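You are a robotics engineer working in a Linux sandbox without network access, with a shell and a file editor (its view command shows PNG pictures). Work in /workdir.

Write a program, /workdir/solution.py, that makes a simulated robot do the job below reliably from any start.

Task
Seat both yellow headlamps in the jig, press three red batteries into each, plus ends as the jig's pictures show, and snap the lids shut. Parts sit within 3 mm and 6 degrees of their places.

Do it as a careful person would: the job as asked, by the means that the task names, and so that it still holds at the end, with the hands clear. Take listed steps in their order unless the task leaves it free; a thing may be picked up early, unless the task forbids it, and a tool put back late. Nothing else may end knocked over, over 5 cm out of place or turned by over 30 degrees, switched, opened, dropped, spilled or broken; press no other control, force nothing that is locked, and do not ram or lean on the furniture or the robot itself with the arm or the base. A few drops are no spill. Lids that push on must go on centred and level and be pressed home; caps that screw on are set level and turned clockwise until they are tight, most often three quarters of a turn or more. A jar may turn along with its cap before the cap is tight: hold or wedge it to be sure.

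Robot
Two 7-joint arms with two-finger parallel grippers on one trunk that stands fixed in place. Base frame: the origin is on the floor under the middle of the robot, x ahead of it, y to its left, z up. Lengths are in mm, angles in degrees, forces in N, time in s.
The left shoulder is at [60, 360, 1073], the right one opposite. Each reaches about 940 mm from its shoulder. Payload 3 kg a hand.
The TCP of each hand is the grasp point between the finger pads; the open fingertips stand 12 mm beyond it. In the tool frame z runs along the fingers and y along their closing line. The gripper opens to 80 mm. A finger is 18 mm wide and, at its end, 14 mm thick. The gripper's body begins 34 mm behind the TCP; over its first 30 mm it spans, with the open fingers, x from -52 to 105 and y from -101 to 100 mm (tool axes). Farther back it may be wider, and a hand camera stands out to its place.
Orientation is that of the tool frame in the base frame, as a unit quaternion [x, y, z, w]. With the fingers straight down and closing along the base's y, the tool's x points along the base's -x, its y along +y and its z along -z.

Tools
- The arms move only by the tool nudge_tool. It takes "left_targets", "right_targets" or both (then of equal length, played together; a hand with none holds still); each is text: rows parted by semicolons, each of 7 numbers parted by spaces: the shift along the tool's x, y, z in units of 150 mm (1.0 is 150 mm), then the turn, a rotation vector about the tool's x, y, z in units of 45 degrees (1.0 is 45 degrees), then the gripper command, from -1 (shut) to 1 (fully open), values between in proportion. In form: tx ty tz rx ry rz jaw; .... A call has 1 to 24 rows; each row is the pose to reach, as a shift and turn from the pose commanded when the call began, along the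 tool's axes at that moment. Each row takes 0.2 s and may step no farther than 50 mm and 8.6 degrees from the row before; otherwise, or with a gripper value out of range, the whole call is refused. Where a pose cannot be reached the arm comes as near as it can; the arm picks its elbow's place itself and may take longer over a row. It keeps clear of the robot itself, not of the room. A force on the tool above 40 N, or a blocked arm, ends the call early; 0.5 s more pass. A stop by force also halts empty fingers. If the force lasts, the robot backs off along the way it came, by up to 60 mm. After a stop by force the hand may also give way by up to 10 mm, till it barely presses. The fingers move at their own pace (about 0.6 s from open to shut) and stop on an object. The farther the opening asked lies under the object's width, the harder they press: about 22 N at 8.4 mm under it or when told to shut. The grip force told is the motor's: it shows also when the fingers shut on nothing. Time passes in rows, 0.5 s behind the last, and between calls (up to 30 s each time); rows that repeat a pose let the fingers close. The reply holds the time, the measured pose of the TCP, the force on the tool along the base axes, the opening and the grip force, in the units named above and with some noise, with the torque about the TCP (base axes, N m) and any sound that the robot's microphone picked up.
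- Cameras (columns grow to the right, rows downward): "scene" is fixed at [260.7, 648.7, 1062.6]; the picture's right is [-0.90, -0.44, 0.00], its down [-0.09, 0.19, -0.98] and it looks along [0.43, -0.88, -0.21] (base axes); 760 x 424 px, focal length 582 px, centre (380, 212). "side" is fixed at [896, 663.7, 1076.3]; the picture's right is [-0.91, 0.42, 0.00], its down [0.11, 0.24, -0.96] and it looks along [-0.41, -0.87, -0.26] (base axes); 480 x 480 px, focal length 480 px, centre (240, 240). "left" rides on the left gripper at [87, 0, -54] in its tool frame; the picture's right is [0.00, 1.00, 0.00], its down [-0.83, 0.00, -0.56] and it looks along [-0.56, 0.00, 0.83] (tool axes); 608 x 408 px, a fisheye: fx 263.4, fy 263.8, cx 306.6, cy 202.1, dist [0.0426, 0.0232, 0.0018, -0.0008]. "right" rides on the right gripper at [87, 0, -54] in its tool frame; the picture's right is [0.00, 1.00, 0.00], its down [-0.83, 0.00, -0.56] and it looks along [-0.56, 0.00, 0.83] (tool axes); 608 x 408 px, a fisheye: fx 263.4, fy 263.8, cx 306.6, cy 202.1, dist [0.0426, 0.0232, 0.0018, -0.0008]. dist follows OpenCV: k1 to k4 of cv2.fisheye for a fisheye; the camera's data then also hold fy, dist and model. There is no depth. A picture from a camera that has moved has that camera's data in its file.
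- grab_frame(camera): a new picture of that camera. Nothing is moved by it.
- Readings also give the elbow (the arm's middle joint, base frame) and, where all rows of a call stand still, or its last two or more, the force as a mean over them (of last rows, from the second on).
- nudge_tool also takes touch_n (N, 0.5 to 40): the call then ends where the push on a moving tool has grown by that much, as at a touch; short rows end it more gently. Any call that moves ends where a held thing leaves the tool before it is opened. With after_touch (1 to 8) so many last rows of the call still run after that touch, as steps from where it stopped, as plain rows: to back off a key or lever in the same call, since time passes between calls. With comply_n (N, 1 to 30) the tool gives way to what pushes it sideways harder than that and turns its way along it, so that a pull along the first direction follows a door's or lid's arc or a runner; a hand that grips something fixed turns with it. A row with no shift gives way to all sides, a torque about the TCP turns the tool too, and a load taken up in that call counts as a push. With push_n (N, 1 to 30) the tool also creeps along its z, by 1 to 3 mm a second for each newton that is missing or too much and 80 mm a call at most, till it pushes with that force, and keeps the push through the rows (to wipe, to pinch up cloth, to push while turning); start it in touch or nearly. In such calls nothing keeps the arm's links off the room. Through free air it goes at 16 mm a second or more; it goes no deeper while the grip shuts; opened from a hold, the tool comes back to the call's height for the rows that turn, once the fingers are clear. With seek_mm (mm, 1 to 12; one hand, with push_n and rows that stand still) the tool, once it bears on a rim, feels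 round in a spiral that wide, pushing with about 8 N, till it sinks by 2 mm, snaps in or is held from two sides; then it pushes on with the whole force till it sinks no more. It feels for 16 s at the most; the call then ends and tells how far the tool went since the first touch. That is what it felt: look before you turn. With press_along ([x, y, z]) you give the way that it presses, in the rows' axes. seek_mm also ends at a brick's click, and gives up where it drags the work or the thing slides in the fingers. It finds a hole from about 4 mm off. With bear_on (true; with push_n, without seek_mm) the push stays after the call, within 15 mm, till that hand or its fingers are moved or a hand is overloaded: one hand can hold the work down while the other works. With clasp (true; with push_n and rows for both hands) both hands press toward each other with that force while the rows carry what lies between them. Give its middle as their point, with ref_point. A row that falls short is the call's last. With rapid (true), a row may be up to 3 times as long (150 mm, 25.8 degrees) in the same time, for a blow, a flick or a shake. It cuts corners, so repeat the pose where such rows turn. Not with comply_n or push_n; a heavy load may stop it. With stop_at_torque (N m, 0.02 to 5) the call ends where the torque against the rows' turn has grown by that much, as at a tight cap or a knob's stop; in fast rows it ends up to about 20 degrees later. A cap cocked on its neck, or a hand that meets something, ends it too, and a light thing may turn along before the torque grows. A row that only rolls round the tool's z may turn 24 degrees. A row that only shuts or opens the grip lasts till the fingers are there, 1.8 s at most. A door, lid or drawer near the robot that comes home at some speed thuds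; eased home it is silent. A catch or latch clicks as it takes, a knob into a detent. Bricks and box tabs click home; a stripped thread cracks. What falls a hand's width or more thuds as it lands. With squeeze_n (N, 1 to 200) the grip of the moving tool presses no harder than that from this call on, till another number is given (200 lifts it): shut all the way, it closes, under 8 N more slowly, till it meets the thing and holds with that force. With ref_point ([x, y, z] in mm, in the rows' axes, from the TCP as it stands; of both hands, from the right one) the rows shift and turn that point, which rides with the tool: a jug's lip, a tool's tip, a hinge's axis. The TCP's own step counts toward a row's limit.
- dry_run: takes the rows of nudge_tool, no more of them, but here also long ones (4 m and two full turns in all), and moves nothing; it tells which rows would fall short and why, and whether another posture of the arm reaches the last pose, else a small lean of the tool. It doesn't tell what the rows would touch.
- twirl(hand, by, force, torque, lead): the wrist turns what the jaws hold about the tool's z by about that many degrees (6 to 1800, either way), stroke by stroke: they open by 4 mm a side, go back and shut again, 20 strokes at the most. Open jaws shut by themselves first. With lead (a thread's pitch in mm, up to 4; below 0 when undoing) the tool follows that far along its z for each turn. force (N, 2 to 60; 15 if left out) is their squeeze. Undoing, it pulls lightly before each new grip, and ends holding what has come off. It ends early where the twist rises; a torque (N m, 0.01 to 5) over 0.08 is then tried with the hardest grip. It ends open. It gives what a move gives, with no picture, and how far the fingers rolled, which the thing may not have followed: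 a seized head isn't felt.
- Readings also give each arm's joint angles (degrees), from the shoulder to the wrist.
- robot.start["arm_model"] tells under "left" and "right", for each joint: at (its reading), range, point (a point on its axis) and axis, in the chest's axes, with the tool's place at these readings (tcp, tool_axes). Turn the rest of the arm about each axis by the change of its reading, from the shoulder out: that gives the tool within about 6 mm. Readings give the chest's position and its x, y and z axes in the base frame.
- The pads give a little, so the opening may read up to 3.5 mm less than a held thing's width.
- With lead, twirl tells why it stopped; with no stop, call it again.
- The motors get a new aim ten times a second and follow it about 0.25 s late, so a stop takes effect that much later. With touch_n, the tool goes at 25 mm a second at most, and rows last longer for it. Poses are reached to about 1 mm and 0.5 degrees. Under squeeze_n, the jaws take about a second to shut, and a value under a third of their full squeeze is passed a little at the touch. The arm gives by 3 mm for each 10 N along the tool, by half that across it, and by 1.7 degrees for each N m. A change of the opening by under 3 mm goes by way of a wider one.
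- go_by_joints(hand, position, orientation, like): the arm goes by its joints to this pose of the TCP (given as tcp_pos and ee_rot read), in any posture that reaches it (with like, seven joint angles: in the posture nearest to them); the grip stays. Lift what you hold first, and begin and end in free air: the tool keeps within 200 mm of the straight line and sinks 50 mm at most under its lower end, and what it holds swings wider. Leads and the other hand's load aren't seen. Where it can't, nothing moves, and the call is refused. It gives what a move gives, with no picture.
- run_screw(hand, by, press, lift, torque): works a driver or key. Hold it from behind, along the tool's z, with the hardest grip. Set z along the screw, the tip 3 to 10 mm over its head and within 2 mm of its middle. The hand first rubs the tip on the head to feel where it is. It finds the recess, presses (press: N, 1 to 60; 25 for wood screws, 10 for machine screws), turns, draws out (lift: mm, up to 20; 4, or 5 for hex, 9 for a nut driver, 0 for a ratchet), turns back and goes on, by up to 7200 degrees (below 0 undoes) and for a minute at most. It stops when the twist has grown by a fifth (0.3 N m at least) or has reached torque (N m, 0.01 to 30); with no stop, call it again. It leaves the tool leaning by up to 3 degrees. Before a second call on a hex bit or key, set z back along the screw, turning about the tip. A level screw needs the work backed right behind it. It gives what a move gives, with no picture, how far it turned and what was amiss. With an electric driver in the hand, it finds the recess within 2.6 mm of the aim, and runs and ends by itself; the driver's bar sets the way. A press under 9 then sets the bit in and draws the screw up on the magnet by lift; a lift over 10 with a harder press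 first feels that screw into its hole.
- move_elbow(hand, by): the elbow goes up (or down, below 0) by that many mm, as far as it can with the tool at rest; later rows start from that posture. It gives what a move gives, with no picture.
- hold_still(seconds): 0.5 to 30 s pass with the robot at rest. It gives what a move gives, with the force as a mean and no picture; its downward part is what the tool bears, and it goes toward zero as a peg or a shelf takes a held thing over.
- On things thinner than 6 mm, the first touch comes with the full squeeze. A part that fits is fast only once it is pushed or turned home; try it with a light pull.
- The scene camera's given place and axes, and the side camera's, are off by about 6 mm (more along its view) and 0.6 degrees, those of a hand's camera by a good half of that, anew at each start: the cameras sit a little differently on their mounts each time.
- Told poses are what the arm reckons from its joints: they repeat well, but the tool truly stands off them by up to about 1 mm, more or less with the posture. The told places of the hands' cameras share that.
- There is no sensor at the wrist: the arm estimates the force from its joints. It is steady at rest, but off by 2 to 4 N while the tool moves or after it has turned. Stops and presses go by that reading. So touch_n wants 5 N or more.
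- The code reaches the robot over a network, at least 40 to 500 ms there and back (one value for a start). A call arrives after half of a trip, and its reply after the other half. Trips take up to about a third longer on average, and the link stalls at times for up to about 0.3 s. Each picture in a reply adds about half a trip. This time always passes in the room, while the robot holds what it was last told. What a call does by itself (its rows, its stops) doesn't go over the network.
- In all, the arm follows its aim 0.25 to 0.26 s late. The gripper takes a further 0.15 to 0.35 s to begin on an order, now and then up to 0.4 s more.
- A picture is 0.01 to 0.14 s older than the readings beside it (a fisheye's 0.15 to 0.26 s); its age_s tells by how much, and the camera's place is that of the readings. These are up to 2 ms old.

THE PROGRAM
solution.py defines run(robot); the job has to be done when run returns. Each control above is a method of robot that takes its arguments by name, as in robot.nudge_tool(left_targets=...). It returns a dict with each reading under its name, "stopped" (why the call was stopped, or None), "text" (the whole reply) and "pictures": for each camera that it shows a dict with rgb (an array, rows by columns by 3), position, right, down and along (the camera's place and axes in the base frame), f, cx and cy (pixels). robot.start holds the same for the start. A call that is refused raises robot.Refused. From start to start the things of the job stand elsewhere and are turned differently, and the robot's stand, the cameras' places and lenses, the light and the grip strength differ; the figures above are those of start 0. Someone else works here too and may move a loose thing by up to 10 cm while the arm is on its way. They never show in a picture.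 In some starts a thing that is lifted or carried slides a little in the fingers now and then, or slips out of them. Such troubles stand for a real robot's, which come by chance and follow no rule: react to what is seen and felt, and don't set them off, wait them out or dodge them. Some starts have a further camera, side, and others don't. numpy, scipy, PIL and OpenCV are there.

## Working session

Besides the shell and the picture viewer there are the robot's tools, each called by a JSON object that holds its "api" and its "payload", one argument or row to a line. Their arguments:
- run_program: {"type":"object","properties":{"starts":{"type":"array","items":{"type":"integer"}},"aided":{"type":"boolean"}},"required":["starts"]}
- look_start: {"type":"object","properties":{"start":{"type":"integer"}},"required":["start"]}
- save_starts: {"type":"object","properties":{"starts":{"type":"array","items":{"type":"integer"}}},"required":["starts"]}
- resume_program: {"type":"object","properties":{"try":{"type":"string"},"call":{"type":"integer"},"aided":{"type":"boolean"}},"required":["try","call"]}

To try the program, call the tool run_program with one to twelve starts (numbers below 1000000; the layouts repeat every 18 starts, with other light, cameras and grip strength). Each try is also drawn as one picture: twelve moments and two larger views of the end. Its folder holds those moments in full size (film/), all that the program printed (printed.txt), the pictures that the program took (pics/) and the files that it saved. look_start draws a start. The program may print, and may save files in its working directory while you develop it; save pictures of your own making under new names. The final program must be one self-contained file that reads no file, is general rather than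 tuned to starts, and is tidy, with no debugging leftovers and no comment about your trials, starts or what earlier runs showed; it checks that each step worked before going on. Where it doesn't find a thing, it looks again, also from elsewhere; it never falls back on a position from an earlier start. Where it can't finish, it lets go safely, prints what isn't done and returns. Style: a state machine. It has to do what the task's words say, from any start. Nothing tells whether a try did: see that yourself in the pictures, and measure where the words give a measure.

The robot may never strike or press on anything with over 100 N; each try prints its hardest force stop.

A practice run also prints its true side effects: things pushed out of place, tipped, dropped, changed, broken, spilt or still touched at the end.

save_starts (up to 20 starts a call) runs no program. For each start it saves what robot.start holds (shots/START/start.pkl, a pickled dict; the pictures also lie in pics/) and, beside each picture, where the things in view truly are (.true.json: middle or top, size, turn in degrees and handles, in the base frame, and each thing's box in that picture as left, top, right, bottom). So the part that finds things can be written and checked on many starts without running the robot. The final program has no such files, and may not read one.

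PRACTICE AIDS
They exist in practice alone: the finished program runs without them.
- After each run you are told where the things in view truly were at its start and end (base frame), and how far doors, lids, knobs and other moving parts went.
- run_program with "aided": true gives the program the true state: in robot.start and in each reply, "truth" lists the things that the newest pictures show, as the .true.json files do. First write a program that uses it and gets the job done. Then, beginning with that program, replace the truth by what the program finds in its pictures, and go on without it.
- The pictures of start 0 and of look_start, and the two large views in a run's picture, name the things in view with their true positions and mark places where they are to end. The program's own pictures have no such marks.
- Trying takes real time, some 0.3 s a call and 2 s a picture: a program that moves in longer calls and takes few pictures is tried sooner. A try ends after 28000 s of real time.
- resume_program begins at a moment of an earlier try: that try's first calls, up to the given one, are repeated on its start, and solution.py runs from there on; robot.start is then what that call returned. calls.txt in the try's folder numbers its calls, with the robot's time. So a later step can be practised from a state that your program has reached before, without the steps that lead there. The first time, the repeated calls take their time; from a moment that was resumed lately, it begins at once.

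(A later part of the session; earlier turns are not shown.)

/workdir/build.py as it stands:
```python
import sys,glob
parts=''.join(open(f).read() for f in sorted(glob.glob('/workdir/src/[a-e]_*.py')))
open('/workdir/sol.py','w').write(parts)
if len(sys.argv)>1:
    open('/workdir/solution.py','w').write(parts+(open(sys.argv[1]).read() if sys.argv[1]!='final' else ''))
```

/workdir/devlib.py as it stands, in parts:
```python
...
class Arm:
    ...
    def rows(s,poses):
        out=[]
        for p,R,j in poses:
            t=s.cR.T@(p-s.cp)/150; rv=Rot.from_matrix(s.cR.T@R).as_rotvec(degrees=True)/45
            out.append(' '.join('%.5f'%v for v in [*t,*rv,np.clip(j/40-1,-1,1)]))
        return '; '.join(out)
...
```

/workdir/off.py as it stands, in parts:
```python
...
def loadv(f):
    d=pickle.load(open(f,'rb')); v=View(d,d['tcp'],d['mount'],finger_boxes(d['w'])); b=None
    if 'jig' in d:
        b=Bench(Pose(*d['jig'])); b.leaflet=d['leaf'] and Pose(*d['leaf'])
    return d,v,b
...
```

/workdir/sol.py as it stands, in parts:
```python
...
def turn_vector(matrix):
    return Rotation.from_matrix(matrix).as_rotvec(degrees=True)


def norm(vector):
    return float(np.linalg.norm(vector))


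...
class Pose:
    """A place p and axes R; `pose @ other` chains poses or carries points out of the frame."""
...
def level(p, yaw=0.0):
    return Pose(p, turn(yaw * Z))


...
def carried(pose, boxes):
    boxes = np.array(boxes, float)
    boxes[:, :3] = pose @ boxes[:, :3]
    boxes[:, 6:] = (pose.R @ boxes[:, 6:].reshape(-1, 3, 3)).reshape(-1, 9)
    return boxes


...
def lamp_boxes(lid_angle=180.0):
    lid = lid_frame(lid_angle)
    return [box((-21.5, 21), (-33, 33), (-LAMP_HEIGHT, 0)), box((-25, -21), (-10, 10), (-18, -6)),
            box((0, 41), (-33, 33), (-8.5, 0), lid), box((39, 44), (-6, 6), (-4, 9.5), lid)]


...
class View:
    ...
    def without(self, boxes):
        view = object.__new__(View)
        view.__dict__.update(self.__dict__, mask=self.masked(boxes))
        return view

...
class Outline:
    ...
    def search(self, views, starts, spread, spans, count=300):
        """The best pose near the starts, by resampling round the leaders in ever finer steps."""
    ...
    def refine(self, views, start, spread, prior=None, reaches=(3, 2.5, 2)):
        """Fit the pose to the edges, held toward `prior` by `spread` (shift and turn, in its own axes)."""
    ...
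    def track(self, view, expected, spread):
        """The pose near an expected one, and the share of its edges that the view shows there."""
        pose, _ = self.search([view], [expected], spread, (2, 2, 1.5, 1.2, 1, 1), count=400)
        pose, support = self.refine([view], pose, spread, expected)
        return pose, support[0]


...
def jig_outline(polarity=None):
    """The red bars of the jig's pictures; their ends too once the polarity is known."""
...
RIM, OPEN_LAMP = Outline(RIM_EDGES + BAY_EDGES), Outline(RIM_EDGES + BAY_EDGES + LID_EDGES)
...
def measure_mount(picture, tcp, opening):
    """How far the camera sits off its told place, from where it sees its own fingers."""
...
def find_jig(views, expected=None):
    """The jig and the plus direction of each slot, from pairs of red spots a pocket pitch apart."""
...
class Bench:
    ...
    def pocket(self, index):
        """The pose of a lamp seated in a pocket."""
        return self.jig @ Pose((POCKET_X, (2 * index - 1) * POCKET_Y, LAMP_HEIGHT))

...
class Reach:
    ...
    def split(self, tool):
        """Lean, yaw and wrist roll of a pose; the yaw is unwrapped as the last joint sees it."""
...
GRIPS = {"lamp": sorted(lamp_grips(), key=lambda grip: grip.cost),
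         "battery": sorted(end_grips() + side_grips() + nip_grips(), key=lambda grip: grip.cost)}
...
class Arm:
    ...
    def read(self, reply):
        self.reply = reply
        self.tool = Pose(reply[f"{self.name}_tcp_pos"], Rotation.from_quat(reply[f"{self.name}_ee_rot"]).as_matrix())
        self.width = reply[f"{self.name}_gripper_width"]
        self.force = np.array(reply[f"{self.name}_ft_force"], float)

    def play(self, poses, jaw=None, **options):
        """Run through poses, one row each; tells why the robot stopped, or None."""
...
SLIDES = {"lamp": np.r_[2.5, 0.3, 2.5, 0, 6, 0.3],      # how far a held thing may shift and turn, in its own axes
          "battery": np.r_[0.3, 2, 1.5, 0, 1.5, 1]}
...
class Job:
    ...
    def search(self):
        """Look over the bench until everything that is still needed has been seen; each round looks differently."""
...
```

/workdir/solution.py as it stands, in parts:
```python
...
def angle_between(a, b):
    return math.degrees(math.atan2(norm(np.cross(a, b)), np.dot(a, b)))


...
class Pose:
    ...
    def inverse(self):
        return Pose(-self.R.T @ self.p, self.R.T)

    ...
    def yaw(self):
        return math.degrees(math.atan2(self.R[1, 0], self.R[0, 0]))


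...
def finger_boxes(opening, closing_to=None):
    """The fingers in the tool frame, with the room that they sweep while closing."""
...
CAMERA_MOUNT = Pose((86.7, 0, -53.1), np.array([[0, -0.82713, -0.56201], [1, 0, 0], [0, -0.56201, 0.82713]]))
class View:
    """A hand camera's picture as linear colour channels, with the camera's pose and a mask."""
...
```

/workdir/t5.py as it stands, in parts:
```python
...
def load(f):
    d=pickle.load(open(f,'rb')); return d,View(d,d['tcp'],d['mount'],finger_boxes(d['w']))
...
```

```bash
cd /workdir && cat devhook.py; cat off.py; cat runs/027_start7021/pics/101_left.json; sed -n 60,260p src/a_geometry.py
```

```text
import pickle,time,numpy as np
np.set_printoptions(precision=1,suppress=True,linewidth=200)
def install(G):
    Arm,Job,State,Outline=G['Arm'],G['Job'],G['State'],G['Outline']; norm=G['norm']; tv=G['turn_vector']
    log=open('log.txt','w'); ctx=dict(n=0,state='',job=None,truth=[],calls=0)
    def say(*a): print(*a,file=log,flush=True)
    def picture(self):
        r=self.robot.grab_frame(camera=self.name); ctx['n']+=1; ctx['calls']+=1; ctx['truth']=r.get('truth') or []
        d=dict(r['pictures'][self.name]); d.update(tcp=self.tool.p,R=self.tool.R,w=self.width,truth=ctx['truth'],mount=self.mount_error,hand=self.name,state=ctx['state'])
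        j=ctx['job']
        for t in ctx['truth']:
            if t['name'] in('lithium battery','winter headlamp','lamp jig') and t['centre'][2]<(772 if j and j.bench else 999):
                c=np.array(t['centre']); old=ctx.setdefault(t['name'],[])
                if all(norm(c-o)>4 for o in old):
                    if ctx['n']>2 and not (j.step and getattr(j.step,'target',None) and norm(j.step.target.p-c)<15) and all(norm(x.pose.p[:2]-c[:2])>6 for x in j.loose): say('     MOVED',t['name'],c)
                    old.append(c)
        if j and j.bench: d.update(jig=(j.bench.jig.p,j.bench.jig.R),leaf=j.bench.leaflet and (j.bench.leaflet.p,j.bench.leaflet.R),seats={k:(s.pose.p,s.pose.R,s.lid) for k,s in j.seats.items()})
        pickle.dump(d,open('v%03d.pkl'%ctx['n'],'wb')); say('     pic v%03d'%ctx['n'])
        return r['pictures'][self.name]
    Arm.picture=picture
    oread=Arm.read
    def read(self,reply):
        oread(self,reply)
        if ctx['job']:
            ctx['calls']+=1
            ex=[l for l in reply['text'].split('\n') if l.startswith('heard') or 'reach' in l]
            lean,yaw,_=self.reach.split(self.tool)
            say('     #%d t=%.0f %s'%(ctx['calls'],reply['t'],self.name[0]),self.tool.p,'yaw %.0f lean %.0f'%(yaw,norm(lean)),'f',self.force,'w',self.width,'e%.0f'%reply[self.name+'_elbow'][1],(reply['stopped'] or '')[:90],ex or '')
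    Arm.read=read
    otrack=Outline.track
    def track(self,view,expected,spread):
        pose,sup=otrack(self,view,expected,spread); D=expected.inverse()@pose
        name=[k for k in('RIM','OPEN_LAMP','BATTERY') if G[k] is self] or ['JIG']
        say('     track',name[0],pose.p,'d',D.p,tv(D.R),'sup %.2f'%sup,tr({'RIM':'winter headlamp','OPEN_LAMP':'winter headlamp','BATTERY':'lithium battery','JIG':'lamp jig'}[name[0]],pose.p)); return pose,sup
    Outline.track=track
    def tr(name,p):
        c=[t for t in ctx['truth'] if t['name']==name]
        if not c: return ''
        t=min(c,key=lambda t:norm(np.array(t['centre'])-p)); return 'TRUE %s y%s t%s'%(t['centre'],t.get('yaw'),t.get('tilt'))
    otri=G['triangulate']
    def tri(o,v,p):
        q,s=otri(o,v,p); say('     tri',p.p,'->',q.p,'yaw %.0f tilt %.0f'%(q.yaw(),G['angle_between'](q.R[:,2],G['Z'])),s.round(2)*100,tr('lithium battery' if o.round_thing else 'winter headlamp',q.p)); return q,s
    G['triangulate']=tri
    olid=G['lid_angle']
    def lid(v,l):
        a=olid(v,l); say('     lid',a,[(t['centre'],t['now']) for t in ctx['truth'] if t['name']=='winter headlamp lid']); return a
    G['lid_angle']=lid
    opa=G['plus_ahead']
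    def pa(v,b):
        a=opa(v,b); say('     plus %.2f'%a); return a
    G['plus_ahead']=pa
    oseek=Arm.seek
    def seek(self):
        oseek(self); say('     seek',[l for l in self.reply['text'].split('\n') if ':' not in l[:22] or 'seek' in l])
    Arm.seek=seek
    oplan=Job.plan
    def plan(self,th):
        pickle.dump(dict(jig=(self.bench.jig.p,self.bench.jig.R),leaf=(self.bench.leaflet.p,self.bench.leaflet.R),pol=self.polarity,hand=self.arm.name,k=self.loose.index(th),
            loose=[(t.kind,t.pose.p,t.pose.R,t.setbacks) for t in self.loose],seats={k:(s.pose.p,s.pose.R,s.lid,s.laid) for k,s in self.seats.items()}),open('plan%03d.pkl'%ctx['n'],'wb'))
        t0=time.process_time(); s=oplan(self,th)
        if s is None: say('     plan NONE')
        elif isinstance(s,G['Tow']): say('     plan tow',s.hand,s.stroke,'%.1fs'%(time.process_time()-t0))
        else: say('     plan',s.hand,s.grip.style,'open %.0f'%s.grip.opening,s.place or s.target.p,'cost %.1f'%s.cost,'%.1fs'%(time.process_time()-t0))
        return s
    Job.plan=plan
    import sys,types,copy,os
    m=types.ModuleType('sol'); sys.modules['sol']=m
    for k in('Pose','Bench','Thing','Seat'): G[k].__module__='sol'; setattr(m,k,G[k])
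    def save(j):
        d={k:v for k,v in j.__dict__.items() if k not in('robot','arms','arm','last_view','step','thing')}
        d['_arms']={n:(a.jaw,a.mount_error) for n,a in j.arms.items()}; d['_arm']=j.arm.name; d['_n']=ctx['n']
        pickle.dump(d,open('job%03d.pkl'%ctx['calls'],'wb'))
    if G.get('RESUME'):
        run_,call=G['RESUME']; oinit=Job.__init__
        def init(self,robot):
            st=run_.split('start')[1]; robot.start.setdefault('arm_model',pickle.load(open('/workdir/shots/%d/start.pkl'%(int(st)%18),'rb'))['arm_model']); oinit(self,robot)
        def locate(self):
            d=pickle.load(open('/workdir/runs/%s/job%03d.pkl'%(run_,call),'rb')); ctx['calls']=call; ctx['n']=d.pop('_n')
            for n,(jaw,me) in d.pop('_arms').items(): self.arms[n].jaw,self.arms[n].mount_error=jaw,me
            self.arm=self.arms[d.pop('_arm')]; self.__dict__.update(d); return State.CHOOSE
        Job.__init__,Job.locate=init,locate
    G['say']=say
    def wrap(name):
        f=getattr(Job,name)
        def g(self):
            ctx['job']=self; ctx['state']=name
            if name=='choose': save(self)
            if name=='choose': say('choose@%d'%ctx['calls'],[(t.kind[0],*t.pose.p.round().astype(int).tolist(),t.setbacks) for t in self.loose])
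            else: say(name, self.thing.pose.p if name=='look' else '')
            try: return f(self)
            except Exception as e:
                say('  !!',repr(e)); raise
        setattr(Job,name,g)
    for s in State: wrap(s.value)
import sol
from sol import *
import pickle,time,sys,types
np.set_printoptions(precision=1,suppress=True,linewidth=190)
START=pickle.load(open('/workdir/shots/0/start.pkl','rb'))
def newjob():
    j=Job(types.SimpleNamespace(start=START,Refused=KeyError)); j.arm=j.arms['right']; return j
def fromplan(f):
    d=pickle.load(open(f,'rb')); j=newjob(); j.bench=Bench(Pose(*d['jig'])); j.bench.leaflet=Pose(*d['leaf']); j.polarity=d['pol']; j.arm=j.arms[d['hand']]
    j.loose=[Thing(k,Pose(p,R),setbacks=n) for k,p,R,n in d['loose']]; j.seats={k:Seat(Pose(p,R),l,laid=f,pressed=set(f)) for k,(p,R,l,f) in d['seats'].items()}
    j.bench.occupied=set(j.seats); return j,j.loose[d["k"]]
def loadv(f):
    d=pickle.load(open(f,'rb')); v=View(d,d['tcp'],d['mount'],finger_boxes(d['w'])); b=None
    if 'jig' in d:
        b=Bench(Pose(*d['jig'])); b.leaflet=d['leaf'] and Pose(*d['leaf'])
    return d,v,b
def desc(s):
    if s is None: return 'NONE'
    if isinstance(s,Tow): return 'tow %s %s'%(s.hand,s.stroke)
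    return '%s-%s o%d l%.0f %s c%.1f'%(s.hand[0],s.grip.style,s.grip.opening,angle_between(-Z,s.start().R[:,2]),s.place or s.target.p,s.cost)
{"position": [649.6, 171.0, 872.2], "right": [-0.006, 1.0, -0.0048], "down": [0.8266, 0.0078, 0.5627], "along": [0.5627, -0.0006, -0.8266], "f": 263.4, "cx": 306.6, "cy": 202.1, "fy": 263.8, "dist": [0.0426, 0.0232, 0.0018, -0.0008], "model": "fisheye", "age_s": 0.173}    return math.degrees(math.atan2(norm(np.cross(a, b)), np.dot(a, b)))


def upright(x_axis):
    """The axes with this x and a level y."""
    y_axis = unit(np.cross(Z, x_axis))
    return np.stack([unit(x_axis), y_axis, np.cross(unit(x_axis), y_axis)], axis=1)


class Pose:
    """A place p and axes R; `pose @ other` chains poses or carries points out of the frame."""

    def __init__(self, p=(0, 0, 0), R=np.eye(3)):
        self.p, self.R = np.array(p, float), R

    def __matmul__(self, other):
        if isinstance(other, Pose):
            return Pose(self @ other.p, self.R @ other.R)
        return np.asarray(other, float) @ self.R.T + self.p

    def inverse(self):
        return Pose(-self.R.T @ self.p, self.R.T)

    def shifted(self, shift):
        return Pose(self.p + shift, self.R)

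    def yaw(self):
        return math.degrees(math.atan2(self.R[1, 0], self.R[0, 0]))


def level(p, yaw=0.0):
    return Pose(p, turn(yaw * Z))


def lid_frame(angle):
    """The lid in the lamp's frame, 0 shut to 180 open: x from the hinge outward, z off its inner face."""
    return Pose((HINGE_X, 0, 0), turn((angle - 180) * Y))


def box(x, y, z, frame=Pose()):
    """A box from its spans in a frame, as a row: middle, half sizes, axes."""
    spans = np.sort(np.array([x, y, z], float))
    return np.r_[frame @ spans.mean(1), np.ptp(spans, axis=1) / 2, frame.R.ravel()]


def carried(pose, boxes):
    boxes = np.array(boxes, float)
    boxes[:, :3] = pose @ boxes[:, :3]
    boxes[:, 6:] = (pose.R @ boxes[:, 6:].reshape(-1, 3, 3)).reshape(-1, 9)
    return boxes


def margin(width):
    """Added to boxes, it widens them sideways."""
    return np.r_[0, 0, 0, width, width, np.zeros(10)]


def box_points(row):
    """Corners and the middles of the edges and faces of a box."""
    steps = np.array(list(itertools.product((-1, 0, 1), repeat=3)))
    return row[:3] + (steps * row[3:6]) @ row[6:].reshape(3, 3).T


def clearance(first, second, enough=15.0):
    """Least gap between two sets of boxes (separating axes), counted up to `enough`."""
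    first, second = np.asarray(first), np.asarray(second)
    offsets = first[:, None, :3] - second[None, :, :3]
    outside = np.abs(np.einsum("mnk,nkj->mnj", offsets, second[:, 6:].reshape(-1, 3, 3))) - second[:, 3:6]
    i, j = np.nonzero(outside.max(2) - np.linalg.norm(first[:, 3:6], axis=1)[:, None] < enough)
    if not len(i):
        return enough
    a, b = (rows[:, 6:].reshape(-1, 3, 3).transpose(0, 2, 1) for rows in (first[i], second[j]))
    crossed = np.cross(a[:, :, None], b[:, None]).reshape(-1, 9, 3)
    axes = unit(np.concatenate([a, b, crossed + 1e-6 * a[:, :1]], axis=1))
    gaps = (np.abs(axes @ offsets[i, j][:, :, None])
            - np.abs(axes @ a.transpose(0, 2, 1)) @ first[i, 3:6, None]
            - np.abs(axes @ b.transpose(0, 2, 1)) @ second[j, 3:6, None])
    return min(enough, float(gaps.max(1).min()))


def finger_boxes(opening, closing_to=None):
    """The fingers in the tool frame, with the room that they sweep while closing."""
    outer, inner = opening / 2, (opening if closing_to is None else closing_to) / 2
    return [box((-width, width), (side * (inner + near), side * (outer + far)), z)
            for side in (-1, 1)
            for width, near, far, z in ((9, 0, 14.3, (-6, FINGER_END)), (10, 8, 21, (-14, -6)),
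                                        (10.5, 11, 26.5, (-34, -14)))]


HAND_BOXES = [box((-22, 22), (-103, 103), (-64, -34)),      # body
              box((-33, 33), (-105, 103), (-125, -64)),
              box((-53, -22), (-18, 18), (-82, -44)),       # box on its back
              box((74, 111), (-15, 15), (-85, -48)),        # camera
              box((22, 80), (-8, 8), (-102, -64)),
              box((-46, 46), (-46, 92), (-158, -108)),      # wrist
              box((-46, 46), (-46, 46), (-290, -158))]


def lamp_boxes(lid_angle=180.0):
    lid = lid_frame(lid_angle)
    return [box((-21.5, 21), (-33, 33), (-LAMP_HEIGHT, 0)), box((-25, -21), (-10, 10), (-18, -6)),
            box((0, 41), (-33, 33), (-8.5, 0), lid), box((39, 44), (-6, 6), (-4, 9.5), lid)]


def battery_boxes():
    """Two crossed boxes that stand in for the round section."""
    length = (-BATTERY_LENGTH / 2, BATTERY_LENGTH / 2)
    return [box(length, (-5.25, 5.25), (-2.6, 2.6)), box(length, (-2.6, 2.6), (-5.25, 5.25))]


def leaflet_sheet(leaflet):
    """The leaflet's face: z runs up the sheet, x into it."""
    return leaflet @ Pose(R=turn(LEAFLET_LEAN * Y))
```

```bash
cd /workdir && python build.py hook.py && tail -5 solution.py && cat ls.sh lg.sh
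```

```text
# ---- dev hook
import sys; sys.path.insert(0,'/workdir')
import devhook
devhook.install(globals())
#!/bin/bash
# ls.sh run pattern before after width : compact context round a pattern
sed 's/ \+/ /g; s/stopped in row.*as was asked.*/TOUCH/; s/\[ /[/g; s/ \]/]/g' /workdir/runs/$1/log.txt | awk '/pic v/{p=$2; next} {if(p){$0=p $0; p=""} print}' | grep -n -E -B${3:-0} -A${4:-0} "$2" | grep -v "^--" | cut -c1-${5:-160}
#!/bin/bash
# lg.sh run from to
sed -n "${2:-1},${3:-9999}p" /workdir/runs/$1/log.txt | grep -v "pic v" | sed 's/ \+/ /g; s/stopped in row.*as was asked.*/TOUCH/' | cut -c1-${4:-170}
```

{"api": "run_program", "payload": {
  "starts": [7021],
  "aided": true
}}

```text
start 7021: the program ran to its end; ended at 573 s after 303 calls; force stops 0; side effects: none; picture: runs/028_start7021/film.png
truly, at the start (base frame, mm): winter headlamp middle [571.0, 156.0, 750.0], turned 50.0 degrees; lithium battery middle [799.0, 186.0, 756.0], turned 120.0 degrees; lithium battery middle [818.0, -189.0, 745.0], turned 149.0 degrees; lithium battery middle [817.0, 117.0, 756.0], turned 147.0 degrees; winter headlamp middle [635.0, 379.0, 751.0], turned -22.0 degrees; lithium battery middle [795.0, -140.0, 756.0], turned 138.0 degrees; lithium battery middle [591.0, -144.0, 745.0], turned 125.0 degrees; lithium battery middle [679.0, -187.0, 745.0], turned -141.0 degrees; headlamp button middle [554.0, 170.0, 749.0], slid to -0.0 (shut 0.0, open 2.0); winter headlamp lid middle [619.0, 341.0, 758.0], turned to 180.0 degrees (shut 0.0, open 180.0); winter headlamp lid middle [602.0, 130.0, 757.0], turned to 180.0 degrees (shut 0.0, open 180.0); battery contact spring middle [656.0, 371.0, 757.0], slid to -0.0 (shut 0.0, open 3.0); headlamp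 button middle [643.0, 399.0, 749.0], slid to -0.0 (shut 0.0, open 2.0); lamp jig middle [718.0, 120.0, 762.0], turned -90.0 degrees; lamp kit board middle [725.0, 100.0, 751.0], turned -90.0 degrees
truly, at the end (base frame, mm): winter headlamp middle [736.0, 170.0, 777.0], turned 90.0 degrees; lithium battery middle [747.0, 72.0, 782.0], turned 90.0 degrees; lithium battery middle [724.0, 170.0, 782.0], turned 90.0 degrees; lithium battery middle [735.0, 70.0, 782.0], turned -90.0 degrees; winter headlamp middle [735.0, 71.0, 777.0], turned 90.0 degrees; lithium battery middle [723.0, 72.0, 782.0], turned 90.0 degrees; lithium battery middle [736.0, 169.0, 782.0], turned -90.0 degrees; lithium battery middle [748.0, 171.0, 782.0], turned 90.0 degrees; headlamp button middle [714.0, 170.0, 776.0], slid to -0.0 (shut 0.0, open 2.0); winter headlamp lid middle [735.0, 170.0, 792.0], turned to -0.0 degrees (shut 0.0, open 180.0); door middle [100.0, -572.0, 999.0], turned to 0.0 degrees (shut 0.0, open 100.0); lamp jig middle [718.0, 120.0, 762.0], turned -90.0 degrees
truly, parts that move: headlamp button slides from 0 (shut) to 2 (open) mm: -0 at the start, -0 to -0 on the way, -0 at the end; winter headlamp lid turns from 0 (shut) to 180 (open) degrees: 180 at the start, 180 to 180 on the way, 180 at the end; winter headlamp lid turns from 0 (shut) to 180 (open) degrees: 180 at the start, 180 to 180 on the way, 180 at the end; battery contact spring slides from 0 (shut) to 3 (open) mm: -0 at the start, -0 to 1.6 on the way, 1.4 at the end; door turns from 0 (shut) to 100 (open) degrees: 0 at the start, 0 to 0 on the way, 0 at the end; winter headlamp lid turns from 0 (shut) to 180 (open) degrees: 180 at the start, -0 to 180 on the way, -0 at the end; winter headlamp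 lid turns from 0 (shut) to 180 (open) degrees: 180 at the start, 180 to 180 on the way, 180 at the end; winter headlamp lid turns from 0 (shut) to 180 (open) degrees: 180 at the start, 180 to 180 on the way, 180 at the end
A battery is moved to a handier spot.
A battery is moved to a handier spot.
A headlamp is seated.
A headlamp is seated.
A battery is pressed in.
A battery is moved to a handier spot.
A battery is pressed in.
A battery is pressed in.
A battery is pressed in.
A battery is pressed in.
A battery is pressed in.
A lid is snapped shut.
A lid is snapped shut.
Both headlamps are loaded and shut.
```

```bash
cd /workdir && cp final_v2.py solution.py && ./ls.sh 028_start7021 "^(v[0-9]+)?(carry|seat_lamp)|track (OPEN|JIG)|plan .* lamp" 0 0 190 | head -30; cat > replay.py <<'E'
from off import *
import json,glob
from PIL import Image
def pic(run,n):
    f=glob.glob('/workdir/runs/%s/pics/%03d_*t.png'%(run,n))[0]; d=json.load(open(f[:-4]+'.json')); d['rgb']=np.array(Image.open(f).convert('RGB')); return d
def rview(run,n,mount,w,off):
    d=pic(run,n); u,_,vt=np.linalg.svd(np.array([d[k] for k in('right','down','along')],float).T); R=u@vt@CAMERA_MOUNT.R.T
    return View(d,np.array(d['position'])-R@off,mount,finger_boxes(w))
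E
python - <<'E'
from replay import *
d,v,b=loadv('runs/028_start7021/v001.pkl'); off=v.tool.inverse()@np.array(d['position']); print(off)
d,v,b=loadv('runs/028_start7021/v016.pkl'); print(d['mount'],d['hand'],b.jig.p,b.jig.yaw())
mount=d['mount']
for n in (101,123,149,156,180,188,208):
    v=rview('027_start7021',n,mount,65,off)
    print(n,v.tool.p,'lean',angle_between(-Z,v.tool.R[:,2]))
E
```

```text
30:carry 
51:carry 
60: plan left lamp open 80 (0,) cost 0.0 0.1s
62:v016 plan left lamp open 80 (0,) cost 2.2 0.1s
71:carry 
75:v018 track OPEN_LAMP [735.9 70. 819.9] d [-0. 0.2 0.9] [0. -0.8 0.4] sup 0.64 TRUE [736.0, 69.0, 810.0] y90.0 t1
76: track JIG [718.1 121.8 766.3] d [0.3 1.8 0.] [0. 0. -0.1] sup 0.36 TRUE [718.0, 120.0, 762.0] y-90.0 t0
77:seat_lamp 
83:v019 track JIG [718.5 121.7 766.3] d [0.4 -0.1 0.] [0. 0. 0.] sup 1.00 TRUE [718.0, 120.0, 762.0] y-90.0 t0
84: track OPEN_LAMP [735.7 72.5 789.4] d [-0.2 0.7 2.1] [1.6 -1.2 -0.5] sup 0.48 TRUE [735.0, 71.0, 777.0] y90.0 t0
88: plan left lamp open 80 (1,) cost 0.0 0.2s
90:v020 plan left lamp open 80 (1,) cost 0.0 0.2s
99:carry 
101:v022 track OPEN_LAMP [735.8 171. 821.3] d [-0.4 -0. 0.9] [-0. 1.1 0.1] sup 0.67 TRUE [736.0, 170.0, 810.0] y90.0 t1
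102: track JIG [718.3 120.3 766.3] d [-0.2 -1.5 0.] [-0. 0. 0.1] sup 0.79 TRUE [718.0, 120.0, 762.0] y-90.0 t0
103:seat_lamp 
109:v023 track JIG [717.4 118.6 766.3] d [-0.9 -1.7 0.] [-0. 0. -0.2] sup 0.60 
110: track OPEN_LAMP [734.8 168.7 788.7] d [0.2 0.1 1.4] [1. -2.7 0.1] sup 0.43 TRUE [735.0, 169.0, 777.0] y90.0 t0
125:carry 
172:carry 
192:carry 
240:carry 
293:carry 
339:carry 
391:carry 
[ 85.9  -0.1 -53.4]
[-2.1  2.3  3.6] left [717.8 120.  766.3] 0.18141658585854495
101 [735.5 171.4 818.9] lean 0.2817433489666673
123 [729.8 169.3 819.1] lean 0.41390599752215357
149 [735.4 167.7 819.2] lean 0.34503753736913
156 [736.3 168.9 818.4] lean 1.1933588200243084
180 [736.  169.2 818.8] lean 0.1291530232432149
188 [733.3 167.2 818.5] lean 3.4578413814016504
208 [723.5 169.8 818.9] lean 0.302343893264333
```

```bash
cd /workdir && sed -n 88,112p runs/028_start7021/log.txt | cut -c1-170; python - <<'E'
from replay import *
d,v,b=loadv('runs/028_start7021/v001.pkl'); off=v.tool.inverse()@np.array(d['position'])
d,v,b=loadv('runs/028_start7021/v022.pkl'); mount=d['mount']
print(d['tcp'],v.tool.p,v.tool.inverse()@np.array(d['position']),angle_between(d['R'][:,2],v.tool.R[:,2]),angle_between(d['R'][:,2],-Z))
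gs=[g for g in GRIPS['lamp'] if g.opening==80]
pol={(p,s):(1,-1,1)[s] for p in(0,1) for s in (0,1,2)}
for n in (101,123,149,156,180,188,208):
    v=rview('027_start7021',n,mount,65,off)
    g=min(gs,key=lambda g:norm(turn_vector((v.tool@g.held.inverse()).R))+g.cost/100)
    e=v.tool@g.held.inverse()
    p,s=OPEN_LAMP.track(v,e,SLIDES['lamp']); D=e.inverse()@p
    j,sj=jig_outline(pol).track(v.without(carried(p,lamp_boxes())),b.jig,np.r_[4,4,0,0,0,1])
    print(n,e.p,'d',D.p,turn_vector(D.R),'%.2f'%s,'jig',j.p,'%.1f %.2f'%(j.yaw(),sj))
E
```

```text
carry 
     #61 t=120 l [685.4 226.1 845.3] yaw -55 lean 10 f [0.6 0.7 0.5] w 65.5 e392  
     #62 t=125 l [730.8  69.6 821.2] yaw -180 lean 18 f [ 1.8  0.  -3.2] w 65.5 e339  
     #63 t=126 l [733.8  69.8 820.1] yaw -180 lean 18 f [ 2.6 -1.4 -0.5] w 65.5 e340  
     pic v018
     track OPEN_LAMP [735.9  70.  819.9] d [-0.   0.2  0.9] [ 0.  -0.8  0.4] sup 0.64 TRUE [736.0, 69.0, 810.0] y90.0 t1
     track JIG [718.1 121.8 766.3] d [0.3 1.8 0. ] [ 0.   0.  -0.1] sup 0.36 TRUE [718.0, 120.0, 762.0] y-90.0 t0
seat_lamp 
     #65 t=127 l [733.   71.6 799.4] yaw -180 lean 17 f [-0.1  0.3 -1.4] w 65.5 e338  
     #66 t=130 l [733.5  71.4 789. ] yaw -180 lean 17 f [0.3 0.7 0.6] w 65.5 e335 stopped in row 8 (left hand): the force on the tool changed by as much as was asked; the
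     #67 t=131 l [733.5  71.4 788.9] yaw -180 lean 17 f [-0.2  0.2  0.2] w 74.5 e335  
     #68 t=133 l [732.9  71.7 828.6] yaw -180 lean 17 f [ 3.3 -0.8 -2.8] w 74.5 e341  
     #69 t=135 l [705.5  71.8 900.2] yaw -180 lean 0 f [ 0.3  1.7 -0.4] w 80.0 e351  
     pic v019
     track JIG [718.5 121.7 766.3] d [ 0.4 -0.1  0. ] [0. 0. 0.] sup 1.00 TRUE [718.0, 120.0, 762.0] y-90.0 t0
     track OPEN_LAMP [735.7  72.5 789.4] d [-0.2  0.7  2.1] [ 1.6 -1.2 -0.5] sup 0.48 TRUE [735.0, 71.0, 777.0] y90.0 t0
     track RIM [735.   72.6 787.5] d [-0.8  0.9  0.2] [0.  0.1 0.1] sup 0.54 TRUE [735.0, 71.0, 777.0] y90.0 t0
choose@70 [('l', 572, 155, 763, 0), ('l', 552, 17, 765, 0), ('b', 592, -145, 744, 0), ('b', 797, -139, 755, 0), ('b', 820, -188, 745, 0), ('b', 682, -186, 745, 0), ('b', 
look [571.7 154.8 762.6]
     plan left lamp open 80 (1,) cost 0.0 0.2s
     #71 t=140 l [623.5 114.8 906.7] yaw -38 lean 0 f [ 1.9 -0.7  0.4] w 80.0 e327  
     pic v020
     plan left lamp open 80 (1,) cost 0.0 0.2s
aim 
     #73 t=143 l [568.9 156.4 791.4] yaw -40 lean 0 f [ 1.2 -0.9  0.8] w 80.0 e332  
[736.2 171.  819.9] [736.2 171.  819.9] [ 85.8  -0.  -53.4] 0.14617655170634675 0.4131631251150161
101 [735.5 171.4 819.4] d [-0.8  0.   0.9] [-0.   1.1  0.1] 0.69 jig [718.5 120.2 766.3] 0.2 0.79
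123 [729.8 169.3 819.6] d [-0.9 -0.   0.5] [-0.   1.1  0.2] 0.67 jig [713.1 120.1 766.3] 1.3 0.79
149 [735.4 167.7 819.7] d [ 0.1 -0.1  1. ] [-0.   1.2  0.3] 0.71 jig [709.1 122.8 766.3] 2.0 0.79
156 [736.3 168.9 818.9] d [ 0.4 -0.   1. ] [-0.   0.8  0.2] 0.62 jig [709.3 121.7 766.3] 2.0 0.79
180 [736.  169.2 819.3] d [ 0.5 -0.   1.3] [-0.  -0.1  0.3] 0.50 jig [708.4 120.1 766.3] 2.0 0.79
188 [733.4 167.2 819. ] d [0.9 0.  1.2] [-0.  -0.7  0.4] 0.50 jig [708.8 120.1 766.3] 2.0 0.79
208 [723.5 169.8 819.4] d [-0.8 -0.   0.5] [-0.   0.8  0.3] 0.66 jig [709.  119.8 766.3] 2.0 0.79
```

```bash
cd /workdir && grep -c "seek" runs/02[0-8]*/log.txt | grep -v ":0"; grep -h -A1 "seek" runs/0*/log.txt | cut -c1-330 | head -30; for r in runs/02[67]*; do echo -n "$r "; awk '{d=$2-p; p=$2; if(d>8 && $4=="nudge_tool") printf "%s(%.0f) ",$1,d} END{print ""}' $r/calls.txt; done
python - <<'E'
from replay import *
d,v,b=loadv('runs/028_start7021/v001.pkl'); off=v.tool.inverse()@np.array(d['position'])
d,v,b=loadv('runs/028_start7021/v022.pkl'); mount=d['mount']
pol={(p,s):(1,-1,1)[s] for p in(0,1) for s in (0,1,2)}
jig=b.jig
for n,k,w in ((109,2.5,80),(111,'c',80),(123,1.2,65),(131,2.5,80),(133,'c',80),(149,1.2,65),(156,1.2,65),(180,1.2,65),(188,1.2,65),(196,2.5,80),(198,'c',80)):
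    v=rview('027_start7021',n,mount,w,off); e=jig
    if k=='c':
        f=find_jig([v],jig); print('   find',f and (f[0].p,f[0].yaw(),f[1]==pol))
        if not f: continue
        e=Pose(np.r_[f[0].p[:2],jig.p[2]],f[0].R); k=2
    p,s=jig_outline(pol).track(v,e,np.r_[k,k,0,0,0,k/3])
    print(n,p.p,'%.1f %.2f'%(p.yaw(),s))
    if s>.35: jig=p
E
```

```text
runs/020_start1/log.txt:1
runs/022_start7/log.txt:1
runs/022_start8/log.txt:2
runs/025_start22/log.txt:2
     seek ["left joints allow a turn about the tool's z of: [90.0, -300.0]", 'the left tool went since the first touch: [-5.0, 0.5, -5.4]', 'stopped in row 3 (left hand): it sank and bears again, or is held from two sides; the commanded pose is now the measured one']
     #58 t=126 l [734.   69.9 790.6] yaw -180 lean 18 f [-0.3 -0.1  0.9] w 74.1 e280  
--
     seek ["right joints allow a turn about the tool's z of: [120.0, -260.0]", 'the right tool went since the first touch: [-0.3, 0.0, -0.1]']
     #34 t=85 r [ 735.1 -129.7  789.6] yaw -0 lean 4 f [-1.5  0.5 -1.9] w 74.1 e-277  
--
     seek ["left joints allow a turn about the tool's z of: [260.0, -100.0]", 'the left tool went since the first touch: [-8.0, 1.8, -1.4]']
     #34 t=84 l [728.2  21.7 788. ] yaw 2 lean 1 f [-0.5 -0.2 -0.1] w 74.5 e225  
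--
     seek ["left joints allow a turn about the tool's z of: [260.0, -100.0]", 'the left tool went since the first touch: [-5.4, 1.1, -2.0]']
     #67 t=158 l [724.4  21.  786.7] yaw 5 lean 1 f [-1.2  1.9  0. ] w 74.5 e217  
--
     seek ["left joints allow a turn about the tool's z of: [260.0, -100.0]", 'the left tool went since the first touch: [-2.0, 1.5, -1.8]', 'stopped in row 3 (left hand): it sank and bears again, or is held from two sides; the commanded pose is now the measured one']
     #29 t=52 l [733.2 -27.5 788. ] yaw 1 lean 1 f [-1.6 -0.4 -0.9] w 74.5 e211  
--
     seek ["left joints allow a turn about the tool's z of: [260.0, -110.0]", 'the left tool went since the first touch: [-0.4, 1.0, -2.3]', 'stopped in row 3 (left hand): it sank and bears again, or is held from two sides; the commanded pose is now the measured one']
     #81 t=149 l [733.7  71.9 788.1] yaw 0 lean 1 f [ 2.1  1.9 -0.4] w 74.5 e251  
runs/026_start1000 10(8) 145(27) 
runs/026_start2001 
runs/026_start3002 10(8) 
runs/026_start4003 10(9) 
runs/026_start5004 10(8) 
runs/026_start6005 197(8) 
runs/027_start10014 10(9) 
runs/027_start11006 10(14) 
runs/027_start12015 11(13) 139(14) 
runs/027_start7021 10(10) 83(17) 102(17) 125(17) 131(17) 153(17) 159(8) 
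runs/027_start8012 10(11) 
runs/027_start9005 10(13) 
109 [713.  118.  766.3] 0.0 0.24
   find (array([713.3, 118.4, 766.8]), 1.2469543922305775, False)
111 [713.4 118.5 766.3] 1.3 1.00
123 [713.1 120.1 766.3] 1.3 0.79
131 [709.  120.8 766.3] 1.1 0.29
   find (array([707.7, 122.8, 767.5]), 1.9799524509509292, True)
133 [707.8 122.8 766.3] 2.0 1.00
149 [709.  122.9 766.3] 2.1 0.77
156 [709.2 121.8 766.3] 2.1 0.77
180 [708.4 120.1 766.3] 2.0 0.76
188 [708.8 120.  766.3] 2.0 0.79
196 [707.7 118.3 766.3] 1.9 0.17
   find (array([708.2, 118.4, 766.9]), 1.9121778847539632, True)
198 [708.3 118.5 766.3] 1.9 1.00
```

```bash
cd /workdir && python - <<'E'
from replay import *
d,v,b=loadv('runs/028_start7021/v001.pkl'); off=v.tool.inverse()@np.array(d['position'])
mount,_=measure_mount(pic('027_start7021',1),d['tcp'],80); print(mount)
d,v,b=loadv('runs/028_start7021/v022.pkl')
pol={(p,s):(1,-1,1)[s] for p in(0,1) for s in (0,1,2)}
v=rview('027_start7021',131,mount,80,off)
for x in (712.6,713,713.4):
  for y in (119.5,120.3):
    p,s=jig_outline(pol).track(v,level((x,y,766.3),1.3),np.r_[2.5,2.5,0,0,0,2.5/3]); print(p.p,'%.1f %.2f'%(p.yaw(),s))
v=rview('027_start7021',133,mount,80,off)
for x in (709,713,716,719):
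    jig=level((x,120.5,766.3),1.3); f=find_jig([v],jig); print(x,'find',f and (f[0].p,f[0].yaw(),f[1]==pol))
    if f:
        p,s=jig_outline(pol).track(v,Pose(np.r_[f[0].p[:2],jig.p[2]],f[0].R),np.r_[2,2,0,0,0,2/3]); print('   ',p.p,'%.1f %.2f'%(p.yaw(),s))
t=[]
for n in (131,133,135,138,140,142):
    c=pic('027_start7021',n)['rgb'][...,::-1].copy(); cv2.putText(c,str(n),(3,14),0,.5,(0,0,255),2); t.append(cv2.resize(c,None,fx=.72,fy=.72,interpolation=cv2.INTER_AREA))
cv2.imwrite('tmp/m4.png',np.vstack([np.hstack(t[:3]),np.hstack(t[3:])]))
E
sed -n 300,350p src/e_job.py
```

```text
[-2.1  2.3  3.6]
[709.  120.8 766.3] 1.1 0.29
[709.  120.8 766.3] 1.2 0.29
[709.  120.8 766.3] 1.1 0.29
[709.  120.8 766.3] 1.1 0.29
[719.6 117.4 766.3] 2.0 0.40
[709.  120.8 766.3] 1.1 0.29
709 find (array([707.7, 122.8, 767.5]), 1.9778980272718787, True)
    [707.8 122.8 766.3] 2.0 1.00
713 find (array([707.7, 122.8, 767.5]), 1.979738354318714, True)
    [707.8 122.8 766.3] 2.0 1.00
716 find (array([707.7, 122.8, 767.5]), 1.979888973567651, True)
    [707.8 122.8 766.3] 2.0 1.00
719 find None
        return State.LOOK

    def urgency(self, thing):
        """Sorts batteries before lamps, then the untroubled, those that lie on a lamp, and the near ones first."""
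        return (thing.kind == "lamp", thing.setbacks, not self.bench.over_lamp(thing.pose.p),
                norm(thing.middle() - self.arm.tool.p))

    def plan(self, thing):
        """The next step for a thing: to its place if possible, else to a handier spot, else a tow.
        After a setback, grips with more room are preferred."""
        planner = self.planner(ignore=thing, room=2.5 + 2 * (thing.setbacks % 3))
        picks = planner.picks(thing, self.arms)
        if not any(map(easy, picks)) and (thing.setbacks % 2 or all(grip.cost >= 18 for _, _, grip in picks)):
            tow = None if self.bench.over_lamp(thing.pose.p) else planner.tow(thing)
            if tow or not picks:
                return tow
        picks = [(cost + 2 * (hand != self.arm.name), hand, grip) for cost, hand, grip in picks]
        picks.sort(key=lambda pick: pick[0])
        places, best = self.ready(thing.kind), None
        if thing.kind == "lamp" or not self.places("lamp"):
            transfers = [planner.direct(thing, picks, self.target(place), place) for place in places]
            best = min(filter(None, transfers), key=lambda transfer: transfer.cost, default=None)
        if best is None:
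            best = self.stage(thing, picks[:120])
        return best

    def stage(self, thing, picks):
        """A transfer to a free spot on the bench from which the thing can go on to a place."""
        lamps = [other.pose for other in self.loose if other.kind == "lamp" and other is not thing]
        keep_free = np.vstack([carried(self.bench.pocket(pocket), lamp_boxes()) for pocket in POCKETS]
                              + [box((-35, 70), (-75, 75), (-40, 10), lamp) for lamp in lamps])
        targets = [(self.target(place), place) for place in self.ready(thing.kind)]
        return self.planner(ignore=thing).staged(thing, picks, targets, keep_free)

    def look(self):
        """See the chosen thing and its neighbours from above, and plan the step."""
        thing, mark = self.thing, self.thing.middle()
        draft = self.plan(thing)
        hand, near = (draft.hand, draft.start()) if draft else (self.handy(mark), None)
        sight = turn(137 * thing.setbacks * Z) @ (0.35 * bool(thing.setbacks), 0, -1)
        self.last_view = self.look_at(hand, mark, 200 if thing.kind == "lamp" else 160, sight, near)
        thing.seen_from = math.inf
        if self.places("lamp"):
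            self.notice(self.last_view, "lamp", 330)
        self.notice(self.last_view, "battery", 300)
        if thing not in self.loose or thing.seen_from == math.inf:
            print(f"A {thing.kind} is no longer where it was seen.")
            self.loose = [other for other in self.loose if other is not thing]
            return State.CHOOSE
        if norm((thing.middle() - mark)[:2]) > 20:
            return State.LOOK
```

View /workdir/tmp/m4.png

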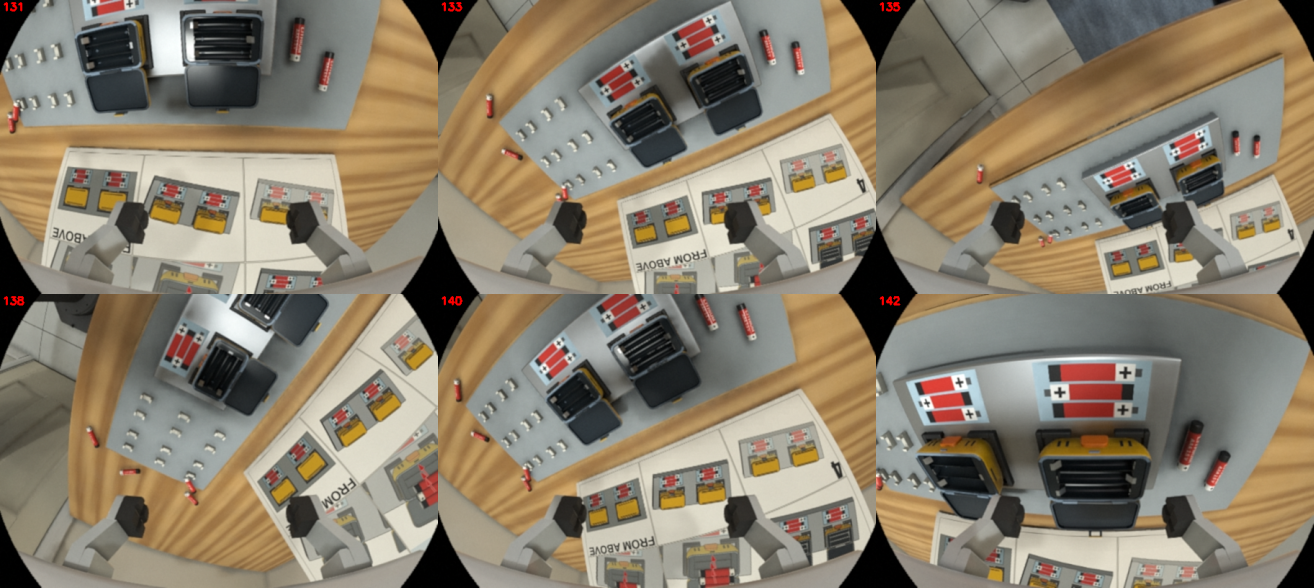

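```bash
cd /workdir && cat > play.py <<'E'
from off import *
import glob
pol={(p,s):(1,-1,1)[s] for p in(0,1) for s in (0,1,2)}
J=jig_outline(pol); rows=[]
for r in sorted(glob.glob('runs/02[2-58]_*')):
    fs=sorted(glob.glob(r+'/v*.pkl')); seen={}
    for f in fs:
        d=pickle.load(open(f,'rb'))
        if d['state'] not in('inspect','seat_lamp') or 'jig' not in d: continue
        d,v,b=loadv(f)
        j,s=J.refine([v],b.jig,np.r_[3,3,0,0,0,2],reaches=(5,3,2))
        if s[0]<.8: continue
        b.jig=j
        for k in(0,1):
            P=b.pocket(k)
            if angle_between(v.camera.p-P.p,Z)>25: continue
            p,s2=RIM.refine([v],P,np.r_[2,2,.3,.3,.3,2],reaches=(5,3,2))
            if s2[0]>.45:
                D=P.inverse()@p; rows.append((r,k,d['state'],D.p[0],D.p[1],D.yaw(),v.tool.R[0,0]))
pickle.dump(rows,open('tmp/play.pkl','wb'))
a=np.array([x[3:] for x in rows]); np.set_printoptions(precision=2)
for name,m in (('cam near',a[:,3]<-.7),('cam far',a[:,3]>.7)):
    print(name,m.sum())
    for i,n in enumerate(('x','y','yaw')): print('  ',n,np.percentile(a[m,i],[0,2,10,25,50,75,90,98,100]))
E
time python play.py; python - <<'E'
import re,glob,numpy as np
# touch height when seating
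for r in sorted(glob.glob('/workdir/runs/02[0-8]_*/log.txt')):
    L=open(r).read().split('\n'); out=[]
    for i,l in enumerate(L):
        if l.startswith('seat_lamp'):
            z=[re.search(r'\[([^\]]*)\] yaw (\S+) lean (\S+)',x) for x in L[i+1:i+3]]
            if all(z):
                a,b=[np.array(m.group(1).split(),float) for m in z]
                out.append('%s/%s:%.1f%s'%(z[0].group(2),z[0].group(3),b[2]-(a[2]-12),'S' if any('seek' in x for x in L[i+1:i+6]) else ''))
    print(r.split('/')[3],*out)
E
```

```text
cam near 61
   x [-0.8  -0.76 -0.59 -0.3  -0.03  0.1   0.22  0.41  0.47]
   y [-1.44 -1.15 -0.98 -0.69 -0.23  0.28  0.6   1.07  1.21]
   yaw [-1.28 -1.1  -0.37 -0.21 -0.08  0.01  0.11  0.43  0.45]
cam far 170
   x [-1.13 -1.   -0.76 -0.58 -0.38 -0.27 -0.08  0.07  0.15]
   y [-1.74 -1.4  -1.13 -0.86 -0.43  0.17  0.79  1.22  1.53]
   yaw [-0.9  -0.76 -0.52 -0.32 -0.12  0.02  0.11  0.26  0.59]
020_start1 -179/18:5.3S 0/1:0.0
022_start5 -0/1:1.0 0/0:-0.8
022_start6 -180/1:0.3 -180/0:0.8
022_start7 0/3:3.1S -1/3:1.6
022_start8 0/1:4.6S 2/10:0.2 2/1:3.2S 4/1:0.9
023_start10 0/0:2.3 1/1:1.6
023_start11 0/1:3.2 -180/10:0.7
023_start12 0/1:2.7 -0/10:0.5
023_start13 1/0:-0.6 -0/2:1.8
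023_start23 0/1:-0.1 0/1:0.3
023_start27 0/10:0.2 -0/18:-0.7
024_start14 -0/0:0.7 -180/9:0.7
024_start15 0/11:3.6 0/0:0.9
024_start16 0/1:1.7 -0/1:1.7
024_start18 -180/0:1.0 -0/1:2.9
024_start38 -180/10:-0.2 -181/25:0.1
024_start53 0/5:-0.4 0/1:-0.3
025_start22 0/1:3.9S 0/1:4.1S
025_start24 -180/1:-0.1 -180/9:2.7
025_start28 1/1:1.3 1/0:1.5
028_start7021 -180/17:1.6 0/1:3.1
real	0m21.558s
user	0m20.095s
sys	0m0.574s
```

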